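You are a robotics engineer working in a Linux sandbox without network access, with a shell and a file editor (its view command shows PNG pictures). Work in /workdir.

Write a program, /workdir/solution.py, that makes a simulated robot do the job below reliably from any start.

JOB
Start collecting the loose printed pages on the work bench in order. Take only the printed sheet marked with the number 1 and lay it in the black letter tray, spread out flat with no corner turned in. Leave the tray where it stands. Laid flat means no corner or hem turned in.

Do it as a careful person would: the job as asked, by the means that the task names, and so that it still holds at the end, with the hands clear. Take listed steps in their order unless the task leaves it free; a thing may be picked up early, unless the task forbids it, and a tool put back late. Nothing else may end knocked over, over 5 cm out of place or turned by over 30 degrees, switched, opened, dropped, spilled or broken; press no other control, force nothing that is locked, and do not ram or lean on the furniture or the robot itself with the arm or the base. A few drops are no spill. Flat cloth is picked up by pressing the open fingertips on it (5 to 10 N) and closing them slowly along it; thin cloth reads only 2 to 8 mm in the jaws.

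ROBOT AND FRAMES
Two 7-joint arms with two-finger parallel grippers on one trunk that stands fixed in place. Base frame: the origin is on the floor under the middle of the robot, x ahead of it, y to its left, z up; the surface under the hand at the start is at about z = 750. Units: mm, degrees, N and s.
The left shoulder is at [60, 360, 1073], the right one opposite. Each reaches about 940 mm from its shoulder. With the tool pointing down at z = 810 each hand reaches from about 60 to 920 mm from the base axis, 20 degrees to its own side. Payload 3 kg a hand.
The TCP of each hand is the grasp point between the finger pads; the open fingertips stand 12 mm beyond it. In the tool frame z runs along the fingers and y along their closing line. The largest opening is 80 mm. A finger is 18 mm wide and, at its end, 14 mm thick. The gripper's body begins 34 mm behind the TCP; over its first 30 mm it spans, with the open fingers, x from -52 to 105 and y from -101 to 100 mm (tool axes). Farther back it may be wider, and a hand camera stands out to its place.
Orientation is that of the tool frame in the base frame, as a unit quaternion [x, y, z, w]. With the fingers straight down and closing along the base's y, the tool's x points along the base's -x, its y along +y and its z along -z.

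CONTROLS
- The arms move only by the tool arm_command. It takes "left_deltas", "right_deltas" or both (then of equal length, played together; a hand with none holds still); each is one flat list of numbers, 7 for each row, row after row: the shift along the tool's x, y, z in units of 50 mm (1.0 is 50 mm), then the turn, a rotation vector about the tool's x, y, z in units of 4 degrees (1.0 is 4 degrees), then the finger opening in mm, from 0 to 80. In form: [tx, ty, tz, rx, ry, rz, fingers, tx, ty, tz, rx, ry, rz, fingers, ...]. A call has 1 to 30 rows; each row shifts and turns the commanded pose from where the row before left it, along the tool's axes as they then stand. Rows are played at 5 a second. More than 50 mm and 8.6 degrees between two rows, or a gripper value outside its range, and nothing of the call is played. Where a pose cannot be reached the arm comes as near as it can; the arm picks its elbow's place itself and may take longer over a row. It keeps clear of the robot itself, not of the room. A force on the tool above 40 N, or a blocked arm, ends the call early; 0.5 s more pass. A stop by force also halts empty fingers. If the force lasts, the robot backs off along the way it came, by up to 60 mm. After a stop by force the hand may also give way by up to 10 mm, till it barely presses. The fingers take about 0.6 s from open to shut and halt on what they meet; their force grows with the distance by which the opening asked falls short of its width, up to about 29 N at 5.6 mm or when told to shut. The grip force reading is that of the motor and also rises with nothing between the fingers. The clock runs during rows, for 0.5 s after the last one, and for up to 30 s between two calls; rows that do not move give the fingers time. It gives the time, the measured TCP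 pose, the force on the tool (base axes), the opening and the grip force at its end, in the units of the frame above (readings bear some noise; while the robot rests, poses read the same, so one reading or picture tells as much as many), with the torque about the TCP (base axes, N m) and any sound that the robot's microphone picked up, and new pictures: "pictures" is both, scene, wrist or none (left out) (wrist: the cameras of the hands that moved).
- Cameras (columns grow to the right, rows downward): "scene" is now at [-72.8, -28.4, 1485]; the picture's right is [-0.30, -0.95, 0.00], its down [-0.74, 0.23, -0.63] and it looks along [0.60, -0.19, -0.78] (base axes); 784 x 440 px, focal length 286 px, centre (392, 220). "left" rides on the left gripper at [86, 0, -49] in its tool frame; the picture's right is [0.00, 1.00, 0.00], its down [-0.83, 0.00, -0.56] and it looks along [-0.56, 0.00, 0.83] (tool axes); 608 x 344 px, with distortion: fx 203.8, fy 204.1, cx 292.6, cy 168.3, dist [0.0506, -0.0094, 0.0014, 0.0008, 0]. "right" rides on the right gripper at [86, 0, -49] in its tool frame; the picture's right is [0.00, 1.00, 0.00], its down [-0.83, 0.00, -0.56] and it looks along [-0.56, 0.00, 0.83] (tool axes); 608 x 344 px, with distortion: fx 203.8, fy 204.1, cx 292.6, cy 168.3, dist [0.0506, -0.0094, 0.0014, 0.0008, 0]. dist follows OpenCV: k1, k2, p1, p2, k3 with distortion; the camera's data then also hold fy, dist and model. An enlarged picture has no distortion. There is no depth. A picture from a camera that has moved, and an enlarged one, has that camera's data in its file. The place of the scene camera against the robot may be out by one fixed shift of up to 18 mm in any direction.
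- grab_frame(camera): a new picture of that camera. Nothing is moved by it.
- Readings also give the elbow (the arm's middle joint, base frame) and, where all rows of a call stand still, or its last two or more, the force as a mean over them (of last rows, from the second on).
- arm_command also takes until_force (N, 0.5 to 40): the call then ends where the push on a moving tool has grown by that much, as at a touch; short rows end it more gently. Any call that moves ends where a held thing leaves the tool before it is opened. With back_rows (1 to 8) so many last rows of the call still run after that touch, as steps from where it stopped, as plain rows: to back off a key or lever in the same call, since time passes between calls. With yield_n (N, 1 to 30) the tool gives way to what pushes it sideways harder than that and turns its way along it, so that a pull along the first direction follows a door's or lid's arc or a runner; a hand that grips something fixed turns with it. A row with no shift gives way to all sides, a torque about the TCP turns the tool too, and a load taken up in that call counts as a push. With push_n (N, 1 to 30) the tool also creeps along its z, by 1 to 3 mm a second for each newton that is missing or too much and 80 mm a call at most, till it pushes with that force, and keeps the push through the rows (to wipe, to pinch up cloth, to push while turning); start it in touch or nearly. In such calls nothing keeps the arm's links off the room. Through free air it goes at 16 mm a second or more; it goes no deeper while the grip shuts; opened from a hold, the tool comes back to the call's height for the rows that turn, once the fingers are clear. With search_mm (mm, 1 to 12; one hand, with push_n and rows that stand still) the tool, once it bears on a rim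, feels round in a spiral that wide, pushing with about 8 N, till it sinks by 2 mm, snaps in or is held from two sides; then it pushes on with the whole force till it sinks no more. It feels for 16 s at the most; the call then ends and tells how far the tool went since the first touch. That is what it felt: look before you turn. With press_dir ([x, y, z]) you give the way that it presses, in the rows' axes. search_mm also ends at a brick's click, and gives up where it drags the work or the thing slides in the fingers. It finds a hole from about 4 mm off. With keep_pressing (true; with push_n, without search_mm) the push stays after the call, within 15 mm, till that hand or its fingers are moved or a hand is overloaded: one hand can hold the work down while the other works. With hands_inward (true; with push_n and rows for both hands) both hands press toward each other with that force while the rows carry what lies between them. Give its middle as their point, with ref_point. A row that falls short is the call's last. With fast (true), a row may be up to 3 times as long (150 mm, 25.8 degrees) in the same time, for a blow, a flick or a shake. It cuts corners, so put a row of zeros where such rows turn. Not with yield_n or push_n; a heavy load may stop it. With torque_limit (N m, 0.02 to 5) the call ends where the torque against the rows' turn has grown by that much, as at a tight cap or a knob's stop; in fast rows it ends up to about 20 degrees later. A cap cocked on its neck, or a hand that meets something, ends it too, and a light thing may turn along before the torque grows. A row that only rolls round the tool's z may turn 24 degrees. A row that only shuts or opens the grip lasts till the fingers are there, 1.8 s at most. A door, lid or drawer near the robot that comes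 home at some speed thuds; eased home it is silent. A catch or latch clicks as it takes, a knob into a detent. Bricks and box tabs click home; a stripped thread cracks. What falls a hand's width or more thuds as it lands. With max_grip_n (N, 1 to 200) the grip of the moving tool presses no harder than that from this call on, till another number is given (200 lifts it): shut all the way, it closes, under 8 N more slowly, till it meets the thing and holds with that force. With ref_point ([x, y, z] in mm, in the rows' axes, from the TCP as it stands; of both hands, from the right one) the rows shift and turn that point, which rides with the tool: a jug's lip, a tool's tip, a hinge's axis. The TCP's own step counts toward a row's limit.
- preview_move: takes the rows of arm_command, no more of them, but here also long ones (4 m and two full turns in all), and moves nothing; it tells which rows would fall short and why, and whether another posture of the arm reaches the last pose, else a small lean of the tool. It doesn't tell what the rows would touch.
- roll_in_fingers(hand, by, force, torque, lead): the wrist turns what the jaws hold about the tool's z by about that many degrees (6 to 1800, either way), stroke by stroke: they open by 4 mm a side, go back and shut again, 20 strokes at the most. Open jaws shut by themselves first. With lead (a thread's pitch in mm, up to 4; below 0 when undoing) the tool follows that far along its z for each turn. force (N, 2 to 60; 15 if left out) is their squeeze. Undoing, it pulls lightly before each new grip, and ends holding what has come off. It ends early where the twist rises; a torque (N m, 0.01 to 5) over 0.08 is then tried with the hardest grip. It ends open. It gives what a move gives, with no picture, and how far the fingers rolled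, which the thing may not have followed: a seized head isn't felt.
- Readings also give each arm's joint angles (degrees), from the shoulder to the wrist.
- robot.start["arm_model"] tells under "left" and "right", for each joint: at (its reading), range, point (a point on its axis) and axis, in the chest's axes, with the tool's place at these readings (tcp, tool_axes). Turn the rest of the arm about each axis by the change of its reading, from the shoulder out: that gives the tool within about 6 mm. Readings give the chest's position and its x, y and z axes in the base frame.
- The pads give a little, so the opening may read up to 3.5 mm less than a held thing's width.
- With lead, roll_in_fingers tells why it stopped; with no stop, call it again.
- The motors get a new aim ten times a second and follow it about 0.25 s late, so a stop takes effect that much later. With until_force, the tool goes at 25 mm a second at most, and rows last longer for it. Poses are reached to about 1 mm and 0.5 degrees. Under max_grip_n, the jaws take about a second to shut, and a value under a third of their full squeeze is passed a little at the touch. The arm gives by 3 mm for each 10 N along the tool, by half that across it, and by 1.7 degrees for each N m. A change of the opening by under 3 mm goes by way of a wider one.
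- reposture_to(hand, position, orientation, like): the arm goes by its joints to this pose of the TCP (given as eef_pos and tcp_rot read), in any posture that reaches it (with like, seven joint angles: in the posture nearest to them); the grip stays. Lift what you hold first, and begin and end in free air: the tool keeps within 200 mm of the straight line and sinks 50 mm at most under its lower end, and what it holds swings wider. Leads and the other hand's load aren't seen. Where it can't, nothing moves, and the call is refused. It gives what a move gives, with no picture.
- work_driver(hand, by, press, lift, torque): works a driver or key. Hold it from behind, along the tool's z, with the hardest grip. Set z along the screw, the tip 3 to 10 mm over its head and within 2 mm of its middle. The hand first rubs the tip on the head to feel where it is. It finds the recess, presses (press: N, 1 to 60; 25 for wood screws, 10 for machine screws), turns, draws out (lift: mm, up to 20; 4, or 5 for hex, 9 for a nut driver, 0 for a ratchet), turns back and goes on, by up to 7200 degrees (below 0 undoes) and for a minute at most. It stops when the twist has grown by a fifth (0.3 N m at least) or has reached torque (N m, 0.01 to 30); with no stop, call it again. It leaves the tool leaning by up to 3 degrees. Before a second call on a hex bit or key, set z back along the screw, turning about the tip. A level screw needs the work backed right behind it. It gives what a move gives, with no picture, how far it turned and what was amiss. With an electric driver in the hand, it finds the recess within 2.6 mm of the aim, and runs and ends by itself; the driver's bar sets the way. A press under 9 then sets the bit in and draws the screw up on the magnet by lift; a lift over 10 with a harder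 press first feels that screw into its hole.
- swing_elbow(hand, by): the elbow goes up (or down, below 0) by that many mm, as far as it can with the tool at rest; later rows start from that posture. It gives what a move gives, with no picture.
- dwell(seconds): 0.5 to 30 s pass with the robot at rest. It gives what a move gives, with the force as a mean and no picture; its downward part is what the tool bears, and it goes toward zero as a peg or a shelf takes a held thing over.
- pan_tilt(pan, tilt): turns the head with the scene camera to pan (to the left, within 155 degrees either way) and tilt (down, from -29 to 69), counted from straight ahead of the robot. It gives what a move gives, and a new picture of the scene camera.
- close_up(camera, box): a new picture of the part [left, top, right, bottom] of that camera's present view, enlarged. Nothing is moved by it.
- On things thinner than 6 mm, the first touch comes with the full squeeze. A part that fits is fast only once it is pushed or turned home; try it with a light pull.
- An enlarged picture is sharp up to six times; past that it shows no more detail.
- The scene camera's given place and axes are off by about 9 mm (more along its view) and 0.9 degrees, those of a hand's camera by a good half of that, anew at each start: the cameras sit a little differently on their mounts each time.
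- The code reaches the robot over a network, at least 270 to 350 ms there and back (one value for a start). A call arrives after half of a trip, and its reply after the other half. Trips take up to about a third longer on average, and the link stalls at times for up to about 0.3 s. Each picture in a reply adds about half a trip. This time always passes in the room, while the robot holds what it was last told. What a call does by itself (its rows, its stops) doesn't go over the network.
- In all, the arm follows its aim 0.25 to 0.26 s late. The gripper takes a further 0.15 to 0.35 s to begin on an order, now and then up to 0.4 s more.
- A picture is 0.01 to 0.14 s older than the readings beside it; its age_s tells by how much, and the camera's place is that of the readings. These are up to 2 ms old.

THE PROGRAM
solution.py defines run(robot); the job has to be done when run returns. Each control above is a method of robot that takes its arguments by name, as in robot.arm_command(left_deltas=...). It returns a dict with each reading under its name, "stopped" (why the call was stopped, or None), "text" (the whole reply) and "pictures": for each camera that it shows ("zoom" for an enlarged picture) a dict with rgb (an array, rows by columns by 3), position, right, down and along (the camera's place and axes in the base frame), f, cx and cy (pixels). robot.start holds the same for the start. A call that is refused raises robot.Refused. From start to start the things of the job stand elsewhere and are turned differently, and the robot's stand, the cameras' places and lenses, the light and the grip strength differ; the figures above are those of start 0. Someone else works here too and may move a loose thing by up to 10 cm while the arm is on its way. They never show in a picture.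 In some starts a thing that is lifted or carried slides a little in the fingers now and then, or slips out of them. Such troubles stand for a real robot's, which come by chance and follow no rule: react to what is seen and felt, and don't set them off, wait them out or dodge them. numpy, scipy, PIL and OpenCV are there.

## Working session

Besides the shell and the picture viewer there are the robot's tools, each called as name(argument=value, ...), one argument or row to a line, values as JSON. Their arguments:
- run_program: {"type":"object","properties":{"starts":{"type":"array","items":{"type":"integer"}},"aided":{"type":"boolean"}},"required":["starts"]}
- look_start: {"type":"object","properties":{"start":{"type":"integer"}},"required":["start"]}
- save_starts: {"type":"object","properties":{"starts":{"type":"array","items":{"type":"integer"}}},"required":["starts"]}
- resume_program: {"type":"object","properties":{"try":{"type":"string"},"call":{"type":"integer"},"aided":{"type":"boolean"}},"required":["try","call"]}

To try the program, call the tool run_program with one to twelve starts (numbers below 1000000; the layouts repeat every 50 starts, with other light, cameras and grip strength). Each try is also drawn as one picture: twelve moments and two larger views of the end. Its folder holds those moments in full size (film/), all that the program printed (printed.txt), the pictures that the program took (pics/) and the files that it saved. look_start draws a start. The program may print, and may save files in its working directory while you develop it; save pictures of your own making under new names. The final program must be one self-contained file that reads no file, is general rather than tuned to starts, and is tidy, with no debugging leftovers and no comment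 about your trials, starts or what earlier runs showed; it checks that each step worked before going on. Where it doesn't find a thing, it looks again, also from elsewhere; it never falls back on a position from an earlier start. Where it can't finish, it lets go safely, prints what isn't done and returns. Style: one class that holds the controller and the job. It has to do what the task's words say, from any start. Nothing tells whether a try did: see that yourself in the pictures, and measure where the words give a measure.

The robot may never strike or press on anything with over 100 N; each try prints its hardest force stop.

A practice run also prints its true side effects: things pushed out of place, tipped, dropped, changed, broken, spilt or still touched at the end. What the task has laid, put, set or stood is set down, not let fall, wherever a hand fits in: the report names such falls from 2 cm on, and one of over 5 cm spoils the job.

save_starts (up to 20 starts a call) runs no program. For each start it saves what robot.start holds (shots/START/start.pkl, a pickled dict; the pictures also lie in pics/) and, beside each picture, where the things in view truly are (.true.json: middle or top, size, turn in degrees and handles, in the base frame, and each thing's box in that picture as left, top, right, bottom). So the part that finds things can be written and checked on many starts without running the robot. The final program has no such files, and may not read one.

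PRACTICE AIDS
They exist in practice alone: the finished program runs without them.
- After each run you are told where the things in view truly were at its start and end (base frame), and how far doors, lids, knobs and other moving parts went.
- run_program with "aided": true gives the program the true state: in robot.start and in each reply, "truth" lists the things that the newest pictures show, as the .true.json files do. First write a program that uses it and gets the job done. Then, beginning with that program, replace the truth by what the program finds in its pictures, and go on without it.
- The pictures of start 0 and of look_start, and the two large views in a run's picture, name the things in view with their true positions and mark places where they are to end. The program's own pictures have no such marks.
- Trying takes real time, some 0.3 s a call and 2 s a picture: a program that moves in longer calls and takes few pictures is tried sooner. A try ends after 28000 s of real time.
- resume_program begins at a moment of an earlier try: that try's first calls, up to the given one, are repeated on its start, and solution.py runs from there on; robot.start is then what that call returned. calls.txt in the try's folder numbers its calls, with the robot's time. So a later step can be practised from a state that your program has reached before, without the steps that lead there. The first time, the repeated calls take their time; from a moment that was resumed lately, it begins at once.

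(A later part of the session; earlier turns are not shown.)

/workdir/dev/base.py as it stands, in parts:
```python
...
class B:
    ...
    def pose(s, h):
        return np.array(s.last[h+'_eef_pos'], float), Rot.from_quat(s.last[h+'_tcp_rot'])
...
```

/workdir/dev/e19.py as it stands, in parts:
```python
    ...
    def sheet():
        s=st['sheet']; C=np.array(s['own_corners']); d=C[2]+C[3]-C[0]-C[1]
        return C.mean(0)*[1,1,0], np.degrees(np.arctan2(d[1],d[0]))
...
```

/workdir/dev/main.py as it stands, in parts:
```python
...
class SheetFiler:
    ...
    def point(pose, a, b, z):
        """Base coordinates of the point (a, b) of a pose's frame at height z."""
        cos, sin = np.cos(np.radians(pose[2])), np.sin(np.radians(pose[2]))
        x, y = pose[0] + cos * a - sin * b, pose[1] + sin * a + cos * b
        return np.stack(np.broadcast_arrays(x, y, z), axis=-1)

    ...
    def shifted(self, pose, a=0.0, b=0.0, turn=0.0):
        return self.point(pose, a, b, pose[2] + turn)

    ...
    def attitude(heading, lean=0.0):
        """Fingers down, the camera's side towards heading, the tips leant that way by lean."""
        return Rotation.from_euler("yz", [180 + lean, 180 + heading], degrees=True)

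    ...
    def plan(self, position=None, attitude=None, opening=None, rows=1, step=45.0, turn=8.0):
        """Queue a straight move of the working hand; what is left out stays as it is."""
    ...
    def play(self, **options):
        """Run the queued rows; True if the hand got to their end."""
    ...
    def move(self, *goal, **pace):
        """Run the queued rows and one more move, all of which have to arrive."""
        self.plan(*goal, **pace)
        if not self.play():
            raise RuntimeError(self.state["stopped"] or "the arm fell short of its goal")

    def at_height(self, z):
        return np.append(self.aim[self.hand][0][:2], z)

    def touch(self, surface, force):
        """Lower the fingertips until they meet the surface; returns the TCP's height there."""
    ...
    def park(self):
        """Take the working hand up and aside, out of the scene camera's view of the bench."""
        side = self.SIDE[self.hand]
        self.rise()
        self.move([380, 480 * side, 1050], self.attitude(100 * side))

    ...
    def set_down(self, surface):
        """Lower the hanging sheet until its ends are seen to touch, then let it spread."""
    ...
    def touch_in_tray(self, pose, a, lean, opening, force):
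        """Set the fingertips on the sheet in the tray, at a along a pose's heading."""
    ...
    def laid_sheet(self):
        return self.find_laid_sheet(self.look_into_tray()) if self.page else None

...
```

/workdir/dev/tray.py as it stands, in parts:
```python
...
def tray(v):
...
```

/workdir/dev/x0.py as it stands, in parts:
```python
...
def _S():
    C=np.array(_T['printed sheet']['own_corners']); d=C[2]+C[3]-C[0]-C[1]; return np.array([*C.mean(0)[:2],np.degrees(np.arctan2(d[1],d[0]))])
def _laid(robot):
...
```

```bash
cd /workdir/dev && cat -n main.py | sed -n 420,1100p
```

```text
   420	        for step, blur, keep in ((0, 5, 40), (4, 2, 10), (1.5, 1, 3), (0.5, 0.8, 1)):
   421	            if step:
   422	                poses = (poses[:, None] + step * nearby).reshape(-1, 3)
   423	            blurred = cv2.GaussianBlur(grain, (0, 0), blur / pixel)
   424	            support = self.edge_support(view, blurred, self.tray_edges(step > 0), poses)
   425	            poses = poses[np.argsort(-support)[:keep]]
   426	        return self.facing_away(poses[0]) if support.max() > 0.38 else None
   427	
   428	    @staticmethod
   429	    def print_shift(before, after):
   430	        """How many pixels the print on the held sheet moved between two hand pictures."""
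   431	        details = []
   432	        for view in (before, after):
   433	            level = np.log(cv2.GaussianBlur(view.grey, (0, 0), 1) + 15)
   434	            detail = 128 + 250 * (level - cv2.GaussianBlur(level, (0, 0), 5))
   435	            details.append(np.uint8(np.clip(detail, 0, 255)))
   436	        height, width = details[0].shape
   437	        beyond_fingers = np.zeros_like(details[0])
   438	        beyond_fingers[:height // 2, width // 4:-width // 3] = 1
   439	        marks = cv2.goodFeaturesToTrack(details[0], 60, 0.08, 6, mask=beyond_fingers)
   440	        if marks is None:
   441	            return 0.0
   442	        moved = cv2.calcOpticalFlowPyrLK(*details, marks, None, winSize=(21, 21), maxLevel=2)[0]
   443	        return float(np.median(np.linalg.norm(moved - marks, axis=-1)))
   444	
   445	    # ------------------------------------------------------------------- the job
   446	
   447	    def choose_hand(self, pose):
   448	        """Go on with the hand that reaches a pose on the bench more easily."""
   449	        grasp = self.point(pose, 0, 0, self.BENCH), self.attitude(pose[2])
   450	        nearer = min(self.SIDE, key=lambda hand: self.stretch(hand, *grasp))
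   451	        if nearer != self.hand:
   452	            self.park()
   453	            self.hand = nearer
   454	
   455	    def views_of(self, spots, radius):
   456	        """Views of the spots by the scene camera, then from above by the hands' cameras."""
   457	        for spot in spots:
   458	            yield self.scene_view(spot, radius), spot
   459	        for x, y in spots:
   460	            self.choose_hand((x, y, 0))
   461	            self.rise()
   462	            yield self.look_from(np.array([x, y, self.TRAVEL - 20]), self.attitude(0, 20)), (x, y)
   463	
   464	    def search(self, name, find, confirm, spots, radius):
   465	        """Look for a thing at the spots until a sighting is confirmed from close by."""
   466	        for view, spot in self.views_of(spots, radius):
   467	            rough = find(view, spot)
   468	            if rough is not None:
   469	                self.choose_hand(rough)
   470	                found = confirm(rough)
   471	                if found:
   472	                    return found
   473	                self.park()
   474	        raise RuntimeError(f"{name} was not found")
   475	
   476	    def inspect_sheet(self, near):
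   477	        """Look down on the sheet with the hand camera: that view and the sheet's pose, or None."""
   478	        for height in (210, 300):
   479	            view = self.look_from(*self.viewpoint(near, height))
   480	            pose = self.find_sheet(view, near)
   481	            if pose is not None:
   482	                return SimpleNamespace(view=view, pose=pose)
   483	        return None
   484	
   485	    def inspect_tray(self, near):
   486	        """Look into the tray until it is where expected: that view and its pose, or None."""
   487	        self.rise()
   488	        for _ in range(4):
   489	            spot = near[0], near[1], near[2] if abs(near[2]) < 50 else 0
   490	            view = self.look_from(self.point(spot, 15, 0, self.TRAVEL), self.attitude(spot[2], 8))
   491	            pose = self.find_tray(view, near, within=130)
   492	            if pose is None:
   493	                break
   494	            if np.all(np.abs(pose - near) < [15, 15, 5]):
   495	                return SimpleNamespace(view=view, pose=pose)
   496	            near = pose
   497	        return None
   498	
   499	    def calibrate(self, sheet):
   500	        """Find how the hand camera sits on its mount, from two more views of the print."""
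   501	        swung = self.shifted(sheet.pose, turn=-np.copysign(35, sheet.pose[2]))
   502	        beside = self.shifted(swung, b=70 * self.SIDE[self.hand])
   503	        aside = self.look_from(*self.viewpoint(beside, 240))
   504	        self.hover(sheet.pose)
   505	        close = self.hand_view()
   506	        self.fit_mount(sheet.pose, sheet.view, aside)
   507	        if not self.fit_mount(sheet.pose, sheet.view, aside, close):
   508	            self.mount.pop(self.hand, None)
   509	            raise RuntimeError("the views of the sheet did not agree")
   510	
   511	    def survey(self):
   512	        """Find the tray and sheet 1, and calibrate the camera of the hand that is to work."""
   513	        for self.hand in self.SIDE:
   514	            self.plan(opening=80)
   515	            self.park()
   516	        self.overview = self.view("scene", self.robot.pan_tilt(pan=0, tilt=48)["pictures"]["scene"])
   517	        self.tray = self.search("the letter tray", self.find_tray, self.inspect_tray,
   518	                                self.NEAR + self.FAR, 440).pose
   519	        self.park()
   520	        sheet = self.search("sheet 1", self.find_sheet, self.inspect_sheet,
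   521	                            self.FAR + self.NEAR, 330)
   522	        self.choose_hand(sheet.pose)
   523	        if self.hand not in self.mount:
   524	            self.calibrate(self.sheet_at(sheet.pose))
   525	        self.page = self.sheet_at(sheet.pose)
   526	
   527	    def sheet_at(self, pose):
   528	        sheet = self.inspect_sheet(pose)
   529	        if not sheet:
   530	            raise RuntimeError("sheet 1 is no longer seen under the hand")
   531	        return sheet
   532	
   533	    def look_into_tray(self):
   534	        """Bring the tray's pose up to date; returns the hand camera's view of it."""
   535	        tray = self.inspect_tray(self.tray)
   536	        if not tray:
   537	            raise RuntimeError("the letter tray is no longer seen under the hand")
   538	        self.tray = tray.pose
   539	        return tray.view
   540	
   541	    def out_of_reach(self, pose, way, lean):
   542	        """How far a pose has to go along a way until the fingertips reach it with this lean."""
   543	        for distance in range(0, 200, 2):
   544	            position = self.point(pose + distance * way, 0, 0, self.BENCH + 11)
   545	            if self.reaches(position, self.attitude(pose[2], lean)):
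   546	                return distance
   547	        return np.inf
   548	
   549	    def hover(self, sheet):
   550	        """Bring the open fingers over the sheet's middle; returns how far short and how leant."""
   551	        back = self.shifted(sheet, a=-1) - sheet
   552	        short, lean = min((self.out_of_reach(sheet, back, lean), lean) for lean in range(0, 9, 2))
   553	        if short > self.SHEET_HALF[0] - 15:
   554	            raise RuntimeError("the sheet is out of reach")
   555	        above = self.point(sheet, -short, 0, self.TRAY_RIM + 20)
   556	        self.move(above, self.attitude(sheet[2], lean), 80, step=25, turn=5)
   557	        return short, lean
   558	
   559	    def gather(self, gap, force):
   560	        """Press the fingertips on the sheet and close them to a gap, so that it arches."""
   561	        self.plan(rows=4)
   562	        self.plan(opening=gap)
   563	        self.play(push_n=force, max_grip_n=6)
   564	        return self.measured(self.hand)[0][2]
   565	
   566	    def draw_nearer(self, sheet):
   567	        """Slide the sheet by its arch, without pressing, till upright fingers reach it."""
   568	        way = self.inward(sheet)
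   569	        shift = way * (min(self.out_of_reach(sheet, way, 0), 100) + 2)
   570	        self.touch(self.BENCH, 3)
   571	        start = self.at_height(self.gather(50, 6) + 5)
   572	        self.plan(start, rows=2)
   573	        self.plan(start + shift, step=10)
   574	        self.plan()
   575	        self.plan(opening=80)
   576	        self.play(max_grip_n=200)
   577	        self.plan(self.at_height(self.TRAY_RIM + 20))
   578	        return sheet + shift
   579	
   580	    def pinch(self):
   581	        """Arch the sheet, easing off so that it does not buckle, and grip it clear of the pile."""
   582	        self.touch(self.BENCH, 3)
   583	        self.gather(55, 6)
   584	        level = self.gather(38, 2)
   585	        self.plan(self.at_height(level + 5), rows=2)
   586	        self.plan(self.at_height(level + 8), opening=0)
   587	        self.plan(self.at_height(level + 20), rows=5)
   588	        self.move(rows=14)
   589	        if not self.holds_sheet():
   590	            raise RuntimeError("the fingers did not get hold of the sheet")
   591	
   592	    def pick(self):
   593	        """Pinch the sheet in its middle and lift it; returns the lean of the fingers on it."""
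   594	        sheet, drawn = self.page, False
   595	        for _ in range(5):
   596	            short, lean = self.hover(sheet.pose)
   597	            if not self.unmoved(sheet.pose, sheet.view, self.hand_view()):
   598	                sheet = self.sheet_at(sheet.pose)
   599	            elif short or lean > 2 and not drawn:
   600	                sheet, drawn = self.sheet_at(self.draw_nearer(sheet.pose)), True
   601	            else:
   602	                self.pinch()
   603	                self.lifted_at = self.at_height(self.TRAVEL), self.aim[self.hand][1]
   604	                self.move(*self.lifted_at, step=15)
   605	                return lean
   606	        raise RuntimeError("the sheet did not come to rest within reach")
   607	
   608	    def set_down(self, surface):
   609	        """Lower the hanging sheet until its ends are seen to touch, then let it spread."""
   610	        if not self.holds_sheet():
   611	            raise RuntimeError("the sheet slipped out of the fingers")
   612	        contact = surface + self.HANG
   613	        self.plan(self.at_height(contact + 24), step=12)
   614	        self.move(rows=4)
   615	        before = self.hand_view()
   616	        for z in np.arange(contact + 20, contact - 5, -4):
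   617	            self.move(self.at_height(z))
   618	            after = self.hand_view()
   619	            if self.print_shift(before, after) > 3.5:
   620	                break
   621	            before = after
   622	        self.let_go()
   623	
   624	    def touch_in_tray(self, pose, a, lean, opening, force):
   625	        """Set the fingertips on the sheet in the tray, at a along a pose's heading."""
   626	        inside = self.aim[self.hand][0][2] < self.TRAY_RIM
   627	        clear = self.TRAY_RIM + (-10 if inside else 20)
   628	        if inside:
   629	            self.plan(self.at_height(clear), step=25)
   630	        self.plan(self.point(pose, a, 0, clear), self.attitude(pose[2], lean), step=25)
   631	        if opening != self.opening[self.hand]:
   632	            self.plan(opening=opening)
   633	        self.move(self.at_height(self.TRAY_FLOOR + self.FINGER_TIP + 14), step=12)
   634	        self.touch(self.TRAY_FLOOR, force)
   635	
   636	    def centre(self, sheet):
   637	        """Slide the sheet square into the middle of the tray under two light fingertips."""
   638	        self.touch_in_tray(sheet.pose, -15, 0, 80, 3)
   639	        self.plan(rows=3)
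   640	        goal = self.point(self.tray, -15, 0, self.aim[self.hand][0][2])
   641	        self.plan(goal, self.attitude(self.tray[2]), rows=6)
   642	        self.play(push_n=2)
   643	
   644	    def smooth(self):
   645	        """Press the crease down along its length, leaning the hand clear of the tray's walls."""
   646	        for a, lean in ((0, 0), (-30, 0), (30, 20), (-55, -3), (60, 20), (-75, -14), (85, 20)):
   647	            self.touch_in_tray(self.tray, a, lean, 0, 5)
   648	
   649	    def laid_sheet(self):
   650	        return self.find_laid_sheet(self.look_into_tray()) if self.page else None
   651	
   652	    def file_sheet(self):
   653	        """Do what is still to be done until the sheet is seen to lie flat in the tray."""
   654	        sheet = self.laid_sheet()
   655	        if not sheet:
   656	            self.survey()
   657	            lean = self.pick()
   658	            self.look_into_tray()
   659	            above = self.point(self.tray, 0, 0, self.TRAVEL - 20)
   660	            self.move(above, self.attitude(self.tray[2], lean), step=12, turn=4)
   661	            self.set_down(self.TRAY_FLOOR)
   662	            sheet = self.laid_sheet()
   663	        for _ in range(4):
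   664	            if not sheet or sheet.flat and sheet.centred:
   665	                break
   666	            if not sheet.centred:
   667	                self.centre(sheet)
   668	            if not sheet.flat:
   669	                self.smooth()
   670	            sheet = self.laid_sheet()
   671	        if not (sheet and sheet.flat):
   672	            raise RuntimeError("the sheet stays bent" if sheet else "the sheet missed the tray")
   673	
   674	    def put_back(self):
   675	        """Set a sheet that still hangs from the fingers down where it was taken."""
   676	        if self.holds_sheet() and self.aim[self.hand][0][2] > self.TRAY_FLOOR + self.HANG + 10:
   677	            self.rise()
   678	            self.move(*self.lifted_at, step=20, turn=4)
   679	            self.set_down(self.BENCH)
   680	
   681	    def attempt(self, step):
   682	        """Run a step; True if it worked."""
   683	        try:
   684	            step()
   685	        except (RuntimeError, self.robot.Refused) as trouble:
   686	            print("Trouble:", trouble)
   687	            self.planned = []
   688	            self.aim[self.hand] = self.measured(self.hand)
   689	            return False
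   690	        return True
   691	
   692	    def run(self):
   693	        for _ in range(4):
   694	            done = self.attempt(self.file_sheet)
   695	            for step in (self.put_back, self.let_go, self.park):
   696	                self.attempt(step)
   697	            if done:
   698	                print("Sheet 1 lies flat in the letter tray.")
   699	                return
   700	        print("Not done: sheet 1 does not lie flat in the letter tray.")
   701	
   702	
   703	def run(robot):
   704	    SheetFiler(robot).run()
```

```bash
cd /workdir/dev && for f in probe.py x0.py x1.py fault.py summ.py d2.py; do echo "=== $f"; cat $f; done
```

```text
=== probe.py


# ---- development probe: logs only
import builtins, json, time, traceback
def _log(*a):
    with open('log.txt','a') as f: builtins.print(*a,file=f)
np.set_printoptions(precision=1,suppress=True,linewidth=200)
_T={}; _tags=[]
def _truth():
    o=''
    if 'printed sheet' in _T:
        s=_T['printed sheet']; C=np.array(s['own_corners']); d=C[2]+C[3]-C[0]-C[1]
        o+=f" | S {np.array([*C.mean(0)[:2],np.degrees(np.arctan2(d[1],d[0]))])} z{[int(c) for c in C[:,2]]} top {s['top_z']:.0f} open {s['lies_open']}"
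    if 'out tray' in _T:
        t=_T['out tray']; o+=f" T {t['top'][:2]} {(t['yaw']+90)%180-90}"
    return o
class _Robot:
    def __init__(s,r): s._r=r; s.start=r.start; s.Refused=r.Refused
    def __getattr__(s,n):
        def call(**k):
            r=getattr(s._r,n)(**k); seen=set()
            for t in r.get('truth',[]) or []:
                if t['name'] not in seen: _T[t['name']]=t; seen.add(t['name'])
            if r.get('pictures'):
                _tags.append(dict(call=n,camera=k.get('camera','scene'),stack=[f.name for f in traceback.extract_stack() if hasattr(SheetFiler,f.name) and f.name!='run'],sheet=_T.get('printed sheet'),tray=_T.get('out tray'),mount={c:m.tolist() for c,m in s.job.mount.items()})); json.dump(_tags,open('tags.json','w'))
            if n=='arm_command':
                h='left' if 'left_deltas' in k else 'right'
                _log('   ',r['clock'],h[0],r[h+'_eef_pos'],'F',r[h+'_force'],'w',r[h+'_gripper_width'],r[h+'_gripper_force'],[int(j) for j in r[h+'_joint angles']],(r['stopped'] or '')[:110])
            return r
        return call
def _wrap(n):
    f=SheetFiler.__dict__[n]; static=isinstance(f,staticmethod); g=f.__func__ if static else f
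    def w(*a,**k):
        t=time.process_time(); r=g(*a,**k); _log(n,r,a[0].mount if n=='fit_mount' else '','%.1fs'%(time.process_time()-t),_truth()); return r
    setattr(SheetFiler,n,staticmethod(w) if static else w)
for _n in ('find_sheet','find_tray','unmoved','fit_mount','print_shift','find_laid_sheet','find_end'): _wrap(_n)
def run(robot):
    p=_Robot(robot); p.job=SheetFiler(p); p.job.run(); p.job.scene_view(p.job.tray if p.job.tray is not None else (600,0),260); _log('END',_truth()); robot.pan_tilt(pan=120,tilt=0)
=== x0.py
def _resume(robot,hand,opening):
    p=_Robot(robot); j=p.job=SheetFiler(p); j.hand=hand; j.opening[hand]=opening
    j.aim[hand]=(j.aim[hand][0]-[0,0,.3*j.state[hand+'_force'][2]],j.aim[hand][1])
    j.overview=j.view('scene',p.grab_frame(camera='scene')['pictures']['scene'])
    return p,j
def _edges():
    C=np.array(_T['printed sheet']['own_corners']); return 'len %.0f %.0f'%(np.linalg.norm(C[0]-C[1]),np.linalg.norm(C[2]-C[3]))
def _start(robot):
    h='left' if robot.start['left_eef_pos'][2]<800 else 'right'
    p,j=_resume(robot,h,80); j.level=j.measured(h)[0][2]
    def see(t):
        j.close_up(h,(200,170,400,290)); z=j.measured(h)[0][2]; _log('##',t,'h %.1f'%(z-j.level),'w',j.state[h+'_gripper_width'],_edges(),np.array(_T['printed sheet']['own_corners'])[:,2]-z,'top %.0f'%(_T['printed sheet']['top_z']-z),_T['printed sheet']['lies_open'])
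    def press(g):
        j.plan(rows=3); j.plan(opening=g); j.play(push_n=6,max_grip_n=6); j.level=j.measured(h)[0][2]; see('pressed')
    return j,see,press,lambda n: j.at_height(j.level+n)
def _end(j,see):
    j.move(j.at_height(990),step=15); see('hang'); s=j.SIDE[j.hand]; j.move([200,700*s,1050],j.attitude(100*s)); j.robot.pan_tilt(pan=-100*s,tilt=0)
def _S():
    C=np.array(_T['printed sheet']['own_corners']); d=C[2]+C[3]-C[0]-C[1]; return np.array([*C.mean(0)[:2],np.degrees(np.arctan2(d[1],d[0]))])
def _laid(robot):
    h='left' if robot.start['left_gripper_width']<70 else 'right'
    p,j=_resume(robot,h,60); j.hand_view()
    t=_T['out tray']; j.tray=np.array([*t['top'][:2],(t['yaw']+90)%180-90])+[-1,2,-.5]
    j.centre(SimpleNamespace(pose=_S()+[1,2,0]))
    def see(*t): j.scene_view(j.tray,230); _log('##',*t,'%.1f'%j.measured(h)[0][2],_truth().split(' T')[0],_edges())
    j.move(j.at_height(840)); see('centred')
    return j,see
=== x1.py
def run(robot):
    j,see=_laid(robot); across=j.shifted(j.tray,turn=90*j.SIDE[j.hand])
    for g in (80,40,80):
        j.touch_in_tray(across,0,0,g,5); see('down',g); j.move(j.at_height(802)); see('up  ',g)
    j.park(); robot.pan_tilt(pan=120,tilt=0)
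=== fault.py

_plain=run
def run(robot):
    key=round(robot.start['left_eef_pos'][0]); S=SheetFiler; once=[1]
    pick=S.pick
    def drop(j):
        j.move(opening=14); j.move(rows=3); j.move(opening=0); j.move(rows=5); j.scene_view((600,0),400); _log('DROPPED',_truth())
    def faulty(j):
        if not once: return pick(j)
        once.pop()
        if key==526:
            d=np.array([-40,70,0]); j.page.pose=j.page.pose+d; j.page.view.origin+=d
        lean=pick(j); a=j.aim[j.hand][0]; b=j.point(j.tray,15,0,990)
        if key in FR: j.move(a+FR[key]*(b-a),j.attitude(20+FR[key]*(j.tray[2]-20)),step=25); drop(j)
        if key==526: j.tray=j.tray+[-40,90,10]
        if key==567: raise RuntimeError('injected')
        return lean
    FR={573:0,647:.5,438:1,642:.3,644:.75}
    if key==516:
        sv=S.scene_view
        def blind(j,*a):
            v=sv(j,*a); v.grey*=0; return v
        S.scene_view=blind
    else: S.pick=faulty
    _plain(robot)
=== summ.py
import sys,re,glob,json,numpy as np
np.set_printoptions(precision=0,suppress=True,linewidth=200)
def arr(t): return np.array([float(x) for x in re.findall(r'-?\d+\.?\d*',t)])
def f(a): return '(%.0f,%.0f,%.1f)'%tuple(a)
for d in sorted(sum([glob.glob('/workdir/runs/'+a+'*') for a in sys.argv[1:]],[]),key=lambda d:(d[:17],int(d.split('start')[1]))):
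    o=[d[14:]]; w=[]; z=None; shifts=[]
    for l in open(d+'/log.txt'):
        if l.startswith('    '):
            z=arr(l.split('[')[1])[2]; ww=float(re.search(r' w (\S+)',l)[1]); last=ww
            if z>870 and ww<10 and ww>1.1: w.append(ww)
            continue
        m=re.search(r'\| S \[(.*?)\] z\[(.*?)\] top (\d+) open (\S+) T \[(.*?)\] (\S+)',l)
        if not m: continue
        S=arr(m[1]); Z=arr(m[2]); T=np.append(arr(m[5]),float(m[6])); h=l[:m.start()]; n=l.split()[0]
        if n=='find_sheet': o.append('s'+('None' if 'None' in h else f(arr(h)[:3]-S)))
        elif n=='find_tray': o.append('t'+('None' if 'None' in h else f(arr(h)[:3]-T)))
        elif n in('unmoved','fit_mount'):
            if 'False' in h: o.append(n+'!')
        elif n=='print_shift':
            if not shifts: o.append('HANG[w%.1f %s open %s]'%(last,','.join('%d'%(z-c) for c in Z),m[4]))
            shifts.append('%.1f'%arr(h)[0]); zz=(z,Z.min())
        elif n=='find_end': o.append('e%.2f'%arr(h)[0])
        elif n in('find_laid_sheet','END'):
            if shifts: o.append('rel[%d %d %s]'%(*zz,' '.join(shifts[-3:]))); shifts=[]
            if n!='END':
                if 'None' in h: o.append('LAID None')
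                else: a=arr(h.replace('float64','')); o.append('LAID err%s span %.0f %s'%(f(a[:3]-S),a[3],'flat' if re.search('flat=(np.)?True',h) else 'no'))
                o.append('@%s top %s z%d;'%(f(S-T),m[3],Z.max()))
    print(' '.join(o)); print()
=== d2.py
import json,glob,sys,numpy as np,cv2,pickle
sys.path.insert(0,'/workdir/dev')
from vu import load
from main import SheetFiler
from types import SimpleNamespace
np.set_printoptions(precision=1,suppress=True,linewidth=200)
_S=pickle.load(open('/workdir/shots/0/start.pkl','rb'))
def job(): return SheetFiler(SimpleNamespace(start=_S))
def views(d):
    d='/workdir/runs/'+d.split('/')[-1]; tags=json.load(open(d+'/tags.json')); fs=[f for f in sorted(glob.glob(d+'/pics/*.png')) if '/000_' not in f]; assert len(fs)-len(tags) in (0,1),(len(fs),len(tags))
    out=[]
    for t,f in zip(tags,fs):
        v=SheetFiler.view(t['camera'],load(f)); v.stack=t['stack']; v.file=f; v.mount={k:np.array(m) for k,m in t['mount'].items()}; v.T=t
        if t['sheet']:
            C=np.array(t['sheet']['own_corners']); e=C[2]+C[3]-C[0]-C[1]; v.sheet=np.array([*C.mean(0)[:2],np.degrees(np.arctan2(e[1],e[0]))]); v.length=(np.linalg.norm(C[0]-C[1])+np.linalg.norm(C[2]-C[3]))/2
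        if t['tray']: v.tray=np.array([*t['tray']['top'][:2],(t['tray']['yaw']+90)%180-90])
        out.append(v)
    return out
```

```bash
cd /workdir/dev && cat > x1.py <<'EOF'
def run(robot):
    j,see=_laid(robot); across=j.shifted(j.tray,turn=90*j.SIDE[j.hand])
    j.touch_in_tray(across,0,0,80,5); see('down even'); j.move(j.at_height(835)); see('up')
    for a, lean in ((0, 0), (-50, -3), (50, 20), (-75, -14), (85, 20)):
        j.touch_in_tray(j.tray, a, lean, 0, 5); see('down',a); j.move(j.at_height(802)); see('up  ',a)
    j.park(); see('end'); robot.pan_tilt(pan=120,tilt=0)
EOF
cat main.py probe.py x0.py x1.py > ../solution.py; ls /workdir/runs | tail -30
```

```text
029_start0
030_start0
030_start12
030_start5
030_start7
031_start0
032_start7
033_start5
034_start0
035_start0
036_start50
036_start52
036_start54
036_start55
036_start57
036_start64
037_start0
037_start52
037_start54
037_start64
037_start8
037_start9
038_start1
038_start10
038_start19
038_start22
038_start23
038_start25
039_start22
040_start22
```

resume_program(
  try="038_start22",
  call=61,
  aided=true,
)

```text
start 22: the program ran to its end; ended at 188 s after 40 calls; force stops 0; side effects: none; picture: runs/041_start22/film.png
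truly, at the start (base frame, mm): printed sheet middle [744.0, 24.0, 751.0], its own corners [[594.0, 126.0, 751.0], [698.0, -152.0, 751.0], [894.0, -78.0, 751.0], [790.0, 200.0, 751.0]], 100% lying open; out tray top [386.0, 13.0, 754.0], turned 172.0 degrees; letter tray middle [386.0, 13.0, 782.0], turned 172.0 degrees; printed sheet middle [778.0, -119.0, 751.0], its own corners [[706.0, -286.0, 756.0], [959.0, -131.0, 750.0], [850.0, 48.0, 751.0], [596.0, -107.0, 750.0]], 100% lying open; printed sheet middle [746.0, 109.0, 751.0], its own corners [[673.0, -58.0, 751.0], [927.0, 95.0, 750.0], [819.0, 275.0, 750.0], [565.0, 122.0, 750.0]], 100% lying open; air mail envelope middle [830.0, -377.0, 752.0], its own corners [[651.0, -251.0, 752.0], [646.0, -496.0, 752.0], [959.0, -492.0, 763.0], [964.0, -269.0, 764.0]], 100% lying open; printed sheet middle [780.0, 111.0, 750.0], its own corners [[679.0, -41.0, 750.0], [956.0, 67.0, 750.0], [880.0, 262.0, 750.0], [603.0, 155.0, 750.0]], 100% lying open; printed sheet middle [814.0, -77.0, 750.0], its own corners [[639.0, -127.0, 750.0], [919.0, -226.0, 750.0], [989.0, -28.0, 750.0], [709.0, 71.0, 750.0]], 100% lying open; printed sheet middle [788.0, 28.0, 751.0], its own corners [[626.0, -54.0, 750.0], [919.0, -98.0, 751.0], [950.0, 110.0, 751.0], [657.0, 154.0, 751.0]], 100% lying open
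truly, at the end (base frame, mm): printed sheet middle [383.0, 15.0, 757.0], its own corners [[301.0, 175.0, 754.0], [256.0, -113.0, 755.0], [462.0, -148.0, 756.0], [508.0, 145.0, 754.0]], 100% lying open; out tray top [386.0, 13.0, 754.0], turned 172.0 degrees
```

resume_program(
  try="037_start52",
  call=55,
  aided=true,
)

```text
start 52: the program ran to its end; ended at 185 s after 40 calls; force stops 0; side effects: none; picture: runs/042_start52/film.png
truly, at the start (base frame, mm): printed sheet middle [794.0, -26.0, 751.0], its own corners [[644.0, 76.0, 751.0], [748.0, -202.0, 751.0], [944.0, -128.0, 751.0], [840.0, 150.0, 751.0]], 100% lying open; out tray top [476.0, -271.0, 754.0], turned -178.0 degrees; letter tray middle [476.0, -271.0, 782.0], turned -178.0 degrees
truly, at the end (base frame, mm): printed sheet middle [471.0, -271.0, 756.0], its own corners [[361.0, -129.0, 754.0], [371.0, -421.0, 754.0], [581.0, -414.0, 754.0], [571.0, -121.0, 754.0]], 100% lying open; out tray top [476.0, -271.0, 754.0], turned -178.0 degrees; letter tray middle [476.0, -271.0, 782.0], turned -178.0 degrees
truly, parts that move: stapler lever turns from 0 (shut) to -130 (open) degrees: -0 at the start, -0 to -0 on the way, -0 at the end; stapler magazine turns from 0 (shut) to 8 (open) degrees: -0 at the start, -0 to -0 on the way, -0 at the end
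```

resume_program(
  try="037_start0",
  call=52,
  aided=true,
)

```text
start 0: the program ran to its end; ended at 165 s after 40 calls; force stops 0; side effects: none; picture: runs/043_start0/film.png
truly, at the start (base frame, mm): printed sheet middle [794.0, 24.0, 751.0], its own corners [[644.0, 126.0, 751.0], [748.0, -152.0, 751.0], [944.0, -79.0, 751.0], [840.0, 200.0, 751.0]], 100% lying open; out tray top [437.0, -116.0, 754.0], turned 175.0 degrees; letter tray middle [437.0, -116.0, 782.0], turned 175.0 degrees; printed sheet middle [796.0, 109.0, 751.0], its own corners [[723.0, -58.0, 751.0], [977.0, 95.0, 750.0], [869.0, 275.0, 750.0], [615.0, 122.0, 750.0]], 100% lying open
truly, at the end (base frame, mm): printed sheet middle [432.0, -113.0, 756.0], its own corners [[339.0, 42.0, 754.0], [315.0, -250.0, 754.0], [524.0, -268.0, 754.0], [548.0, 25.0, 754.0]], 100% lying open; out tray top [437.0, -116.0, 754.0], turned 175.0 degrees
truly, parts that move: stapler lever turns from 0 (shut) to -130 (open) degrees: -0 at the start, -0 to -0 on the way, -0 at the end; stapler magazine turns from 0 (shut) to 8 (open) degrees: -0 at the start, -0 to -0 on the way, -0 at the end
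```

```bash
cd /workdir/runs && for d in 041* 042* 043*; do echo $d; grep '##' $d/log.txt; done
```

```text
041_start22
## centred 840.4  | S [383.2  13.   -9. ] z[754, 754, 754, 754] top 793 open 0.96 len 274 273
## down even 767.4  | S [382.5  13.8  -9.5] z[754, 754, 755, 754] top 761 open 1.0 len 296 297
## up 834.1  | S [381.5  13.2  -9.5] z[754, 754, 755, 754] top 775 open 1.0 len 287 292
## down 0 767.3  | S [382.5  13.2  -9.5] z[754, 755, 754, 754] top 765 open 1.0 len 295 296
## up   0 802.3  | S [382.2  14.2  -9.2] z[754, 755, 757, 755] top 769 open 1.0 len 294 295
## down -50 767.7  | S [384.   13.8  -9.5] z[754, 754, 758, 754] top 764 open 1.0 len 296 295
## up   -50 801.0  | S [384.2  13.8  -9.4] z[755, 756, 758, 754] top 768 open 1.0 len 296 293
## down 50 769.6  | S [382.8  14.2  -9.4] z[754, 757, 757, 754] top 767 open 1.0 len 293 296
## up   50 803.8  | S [381.5  14.5  -9.6] z[754, 756, 760, 754] top 769 open 1.0 len 292 296
## down -75 769.0  | S [384.8  13.5  -8.8] z[754, 754, 757, 754] top 768 open 1.0 len 297 292
## up   -75 802.6  | S [384.5  14.   -9.1] z[754, 754, 756, 754] top 770 open 1.0 len 297 293
## down 85 769.5  | S [382.5  14.5  -9.1] z[754, 754, 755, 754] top 769 open 1.0 len 292 298
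## up   85 801.3  | S [381.8  14.8  -8.9] z[754, 755, 756, 754] top 771 open 1.0 len 291 297
## end 1049.4  | S [381.8  14.8  -8.9] z[754, 755, 756, 754] top 771 open 1.0 len 291 297
042_start52
## centred 840.1  | S [ 471.5 -271.     1.9] z[754, 754, 754, 754] top 792 open 0.96 len 277 273
## down even 767.7  | S [ 471.5 -270.8    1.8] z[754, 754, 754, 754] top 758 open 1.0 len 296 297
## up 834.9  | S [ 471.  -272.     1.9] z[754, 754, 754, 754] top 771 open 1.0 len 291 291
## down 0 767.3  | S [ 471.5 -271.2    1.8] z[754, 754, 754, 754] top 767 open 1.0 len 295 296
## up   0 801.7  | S [ 471.5 -271.5    1.6] z[754, 754, 754, 754] top 768 open 1.0 len 295 295
## down -50 767.6  | S [ 473.5 -271.2    2. ] z[754, 754, 754, 754] top 764 open 1.0 len 296 295
## up   -50 800.9  | S [ 473.5 -271.2    2. ] z[759, 756, 754, 754] top 768 open 1.0 len 296 293
## down 50 769.5  | S [ 471.  -271.8    2. ] z[754, 754, 754, 754] top 765 open 1.0 len 295 296
## up   50 801.3  | S [ 470.2 -272.     2.2] z[754, 754, 762, 755] top 768 open 1.0 len 294 296
## down -75 769.0  | S [ 472.5 -271.5    2.5] z[754, 754, 754, 754] top 767 open 1.0 len 296 294
## up   -75 801.3  | S [ 472.5 -271.8    2.3] z[755, 754, 754, 754] top 769 open 1.0 len 296 293
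## down 85 769.6  | S [ 471.5 -271.2    2. ] z[754, 754, 754, 754] top 767 open 1.0 len 294 297
## up   85 802.5  | S [ 471.  -271.2    2. ] z[754, 754, 754, 754] top 769 open 1.0 len 292 293
## end 1050.3  | S [ 471.  -271.2    2. ] z[754, 754, 754, 754] top 769 open 1.0 len 292 293
043_start0
## centred 839.4  | S [ 434.  -114.    -5.5] z[754, 754, 754, 754] top 792 open 0.96 len 277 273
## down even 767.5  | S [ 433.5 -114.    -5.7] z[754, 754, 754, 754] top 758 open 1.0 len 297 297
## up 833.6  | S [ 432.5 -113.8   -5.9] z[754, 754, 754, 754] top 771 open 1.0 len 292 293
## down 0 767.4  | S [ 432.8 -113.8   -5.9] z[754, 754, 754, 754] top 767 open 1.0 len 295 297
## up   0 801.5  | S [ 432.8 -113.5   -5.8] z[754, 754, 754, 754] top 768 open 1.0 len 295 296
## down -50 767.7  | S [ 434.8 -114.    -5.7] z[754, 754, 754, 754] top 764 open 1.0 len 297 294
## up   -50 801.9  | S [ 435.2 -114.5   -5.8] z[760, 757, 754, 754] top 768 open 1.0 len 296 293
## down 50 769.4  | S [ 433.5 -113.5   -5.5] z[754, 754, 754, 754] top 765 open 1.0 len 294 296
## up   50 801.0  | S [ 430.8 -112.8   -5.1] z[754, 754, 781, 776] top 781 open 1.0 len 292 295
## down -75 769.0  | S [ 434.2 -113.8   -4.8] z[754, 754, 754, 754] top 767 open 1.0 len 297 294
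## up   -75 801.6  | S [ 434.8 -113.8   -5. ] z[754, 754, 754, 754] top 769 open 1.0 len 296 293
## down 85 769.6  | S [ 432.5 -113.8   -5.1] z[754, 754, 754, 754] top 768 open 1.0 len 294 297
## up   85 801.4  | S [ 431.5 -112.8   -4.8] z[754, 754, 754, 754] top 768 open 1.0 len 293 294
## end 1050.3  | S [ 431.5 -112.8   -4.8] z[754, 754, 754, 754] top 768 open 1.0 len 293 294
```

```bash
cd /workdir/dev && cp main.py main_v3.py && python3 - <<'EOF'
s=open('main.py').read()
a=s.index('    def touch_in_tray'); b=s.index('    def laid_sheet(self)')
s=s[:a]+'''    def touch_in_tray(self, pose, opening, force):
        """Set the fingertips on the sheet in the tray, turning the hand only above the rim."""
        clear = self.TRAY_RIM + 20
        if self.aim[self.hand][0][2] < clear:
            self.plan(self.at_height(clear), step=25)
        self.plan(self.point(pose, 0, 0, clear), self.attitude(pose[2]), step=25)
        self.plan(opening=opening)
        self.move(self.at_height(self.TRAY_FLOOR + self.FINGER_TIP + 14), step=12)
        self.touch(self.TRAY_FLOOR, force)

    def centre(self, sheet):
        """Slide the sheet square into the middle of the tray under two light fingertips."""
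        self.touch_in_tray(self.shifted(sheet.pose, a=-15), 80, 3)
        self.plan(rows=3)
        goal = self.point(self.tray, -15, 0, self.aim[self.hand][0][2])
        self.plan(goal, self.attitude(self.tray[2]), rows=6)
        self.play(push_n=2)

    def smooth(self):
        """Press the crease down, first evenly with a finger on each half, then in its middle."""
        self.touch_in_tray(self.shifted(self.tray, turn=90 * self.SIDE[self.hand]), 80, 5)
        self.touch_in_tray(self.tray, 0, 5)

'''+s[b:]
open('main.py','w').write(s)
EOF
cat > x1.py <<'EOF'
def run(robot):
    j,see=_laid(robot); S=_S()
    h={'left':14,'right':6}[j.hand]
    if j.tray[1]>0: h=20
    j.move(j.point(S,0,4,835),j.attitude(S[2]),80)
    level=754+13.3
    j.move(j.at_height(level+h),step=12); see('down',h)
    j.plan(opening=0); j.plan(j.at_height(level+max(h,20)),rows=5); j.plan(rows=14); j.play(max_grip_n=6); see('shut',j.state[j.hand+'_gripper_width'])
    j.move(j.at_height(970),step=15); see('hang',j.state[j.hand+'_gripper_width'])
    j.set_down(754); j.move(j.at_height(970)); see('laid')
    j.centre(SimpleNamespace(pose=_S())); j.smooth()
    j.park(); see('end'); robot.pan_tilt(pan=120,tilt=0)
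EOF
cat main.py probe.py x0.py x1.py > ../solution.py
```

```text
(no output)
```

resume_program(
  try="038_start22",
  call=61,
  aided=true,
)

```text
start 22: the program ran to its end; ended at 195 s after 33 calls; force stops 0; side effects: none; picture: runs/044_start22/film.png
truly, at the start (base frame, mm): printed sheet middle [744.0, 24.0, 751.0], its own corners [[594.0, 126.0, 751.0], [698.0, -152.0, 751.0], [894.0, -78.0, 751.0], [790.0, 200.0, 751.0]], 100% lying open; out tray top [386.0, 13.0, 754.0], turned 172.0 degrees; letter tray middle [386.0, 13.0, 782.0], turned 172.0 degrees; printed sheet middle [778.0, -119.0, 751.0], its own corners [[706.0, -286.0, 756.0], [959.0, -131.0, 750.0], [850.0, 48.0, 751.0], [596.0, -107.0, 750.0]], 100% lying open; printed sheet middle [746.0, 109.0, 751.0], its own corners [[673.0, -58.0, 751.0], [927.0, 95.0, 750.0], [819.0, 275.0, 750.0], [565.0, 122.0, 750.0]], 100% lying open; air mail envelope middle [830.0, -377.0, 752.0], its own corners [[651.0, -251.0, 752.0], [646.0, -496.0, 752.0], [959.0, -492.0, 763.0], [964.0, -269.0, 764.0]], 100% lying open; printed sheet middle [780.0, 111.0, 750.0], its own corners [[679.0, -41.0, 750.0], [956.0, 67.0, 750.0], [880.0, 262.0, 750.0], [603.0, 155.0, 750.0]], 100% lying open; printed sheet middle [814.0, -77.0, 750.0], its own corners [[639.0, -127.0, 750.0], [919.0, -226.0, 750.0], [989.0, -28.0, 750.0], [709.0, 71.0, 750.0]], 100% lying open; printed sheet middle [788.0, 28.0, 751.0], its own corners [[626.0, -54.0, 750.0], [919.0, -98.0, 751.0], [950.0, 110.0, 751.0], [657.0, 154.0, 751.0]], 100% lying open
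truly, at the end (base frame, mm): printed sheet middle [386.0, 21.0, 757.0], its own corners [[303.0, 179.0, 754.0], [261.0, -107.0, 754.0], [468.0, -139.0, 755.0], [511.0, 150.0, 754.0]], 100% lying open; out tray top [386.0, 13.0, 754.0], turned 172.0 degrees
```

resume_program(
  try="037_start52",
  call=55,
  aided=true,
)

```text
start 52: the program ran to its end; ended at 199 s after 43 calls; force stops 0; side effects: none; picture: runs/045_start52/film.png
truly, at the start (base frame, mm): printed sheet middle [794.0, -26.0, 751.0], its own corners [[644.0, 76.0, 751.0], [748.0, -202.0, 751.0], [944.0, -128.0, 751.0], [840.0, 150.0, 751.0]], 100% lying open; out tray top [476.0, -271.0, 754.0], turned -178.0 degrees; letter tray middle [476.0, -271.0, 782.0], turned -178.0 degrees
truly, at the end (base frame, mm): printed sheet middle [473.0, -266.0, 756.0], its own corners [[365.0, -121.0, 754.0], [370.0, -416.0, 754.0], [580.0, -412.0, 754.0], [575.0, -117.0, 757.0]], 100% lying open; out tray top [476.0, -271.0, 754.0], turned -178.0 degrees; letter tray middle [476.0, -271.0, 782.0], turned -178.0 degrees
```

resume_program(
  try="037_start0",
  call=52,
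  aided=true,
)

```text
start 0: the program ran to its end; ended at 175 s after 35 calls; force stops 0; side effects: none; picture: runs/046_start0/film.png
truly, at the start (base frame, mm): printed sheet middle [794.0, 24.0, 751.0], its own corners [[644.0, 126.0, 751.0], [748.0, -152.0, 751.0], [944.0, -79.0, 751.0], [840.0, 200.0, 751.0]], 100% lying open; out tray top [437.0, -116.0, 754.0], turned 175.0 degrees; letter tray middle [437.0, -116.0, 782.0], turned 175.0 degrees; printed sheet middle [796.0, 109.0, 751.0], its own corners [[723.0, -58.0, 751.0], [977.0, 95.0, 750.0], [869.0, 275.0, 750.0], [615.0, 122.0, 750.0]], 100% lying open
truly, at the end (base frame, mm): printed sheet middle [436.0, -111.0, 756.0], its own corners [[344.0, 44.0, 754.0], [318.0, -247.0, 754.0], [527.0, -266.0, 754.0], [553.0, 25.0, 754.0]], 100% lying open; out tray top [437.0, -116.0, 754.0], turned 175.0 degrees
```

```bash
cd /workdir/runs && for d in 044* 045* 046*; do echo $d; grep '##' $d/log.txt; cat $d/printed.txt; done
```

```text
044_start22
## centred 840.0  | S [383.5  12.2  -7.8] z[754, 754, 754, 754] top 794 open 0.96 len 275 273
## down 20 787.8  | S [383.5  12.2  -7.8] z[754, 754, 754, 754] top 794 open 0.96 len 275 273
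## shut 1.6 787.8  | S [384.8  16.2  -6.4] z[754, 755, 755, 754] top 795 open 0.84 len 244 238
## hang 1.6 971.5  | S [386.2  10.2   2.6] z[828, 841, 831, 835] top 976 open 0.26 len 98 68
## laid 971.6  | S [387.8  16.5  -1.6] z[754, 754, 755, 754] top 796 open 0.95 len 271 269
## end 1050.8  | S [385.8  20.8  -8.4] z[754, 754, 755, 754] top 773 open 1.0 len 289 292
045_start52
## centred 839.8  | S [ 470.5 -270.8    2. ] z[754, 754, 754, 754] top 791 open 0.96 len 277 274
## down 6 773.1  | S [ 470.5 -270.2    1.8] z[754, 754, 754, 754] top 789 open 0.96 len 279 274
## shut 1.7 787.3  | S [ 469.  -266.8    2. ] z[754, 754, 754, 754] top 812 open 0.74 len 213 206
## hang 1.7 971.3  | S [ 469.  -258.2    2.4] z[845, 846, 849, 849] top 995 open 0.12 len 45 48
## laid 971.5  | S [ 475.2 -281.5    4.1] z[754, 754, 754, 754] top 792 open 0.94 len 271 273
## end 1049.5  | S [ 472.5 -266.5    1.1] z[754, 754, 754, 757] top 764 open 1.0 len 295 295
046_start0
## centred 839.0  | S [ 434.2 -114.2   -5.6] z[754, 754, 754, 754] top 792 open 0.96 len 277 274
## down 14 781.8  | S [ 434.2 -114.2   -5.6] z[754, 754, 754, 754] top 792 open 0.96 len 277 274
## shut 2.0 786.5  | S [ 435.  -110.8   -5.9] z[754, 754, 754, 754] top 801 open 0.82 len 237 232
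## hang 2.0 970.1  | S [ 434.5 -116.    -3.6] z[832, 838, 838, 835] top 981 open 0.18 len 68 61
## laid 970.0  | S [ 433.  -132.8   -3.7] z[754, 754, 754, 754] top 793 open 0.95 len 273 272
## end 1048.9  | S [ 435.5 -111.    -5.2] z[754, 754, 754, 754] top 769 open 1.0 len 292 292
```

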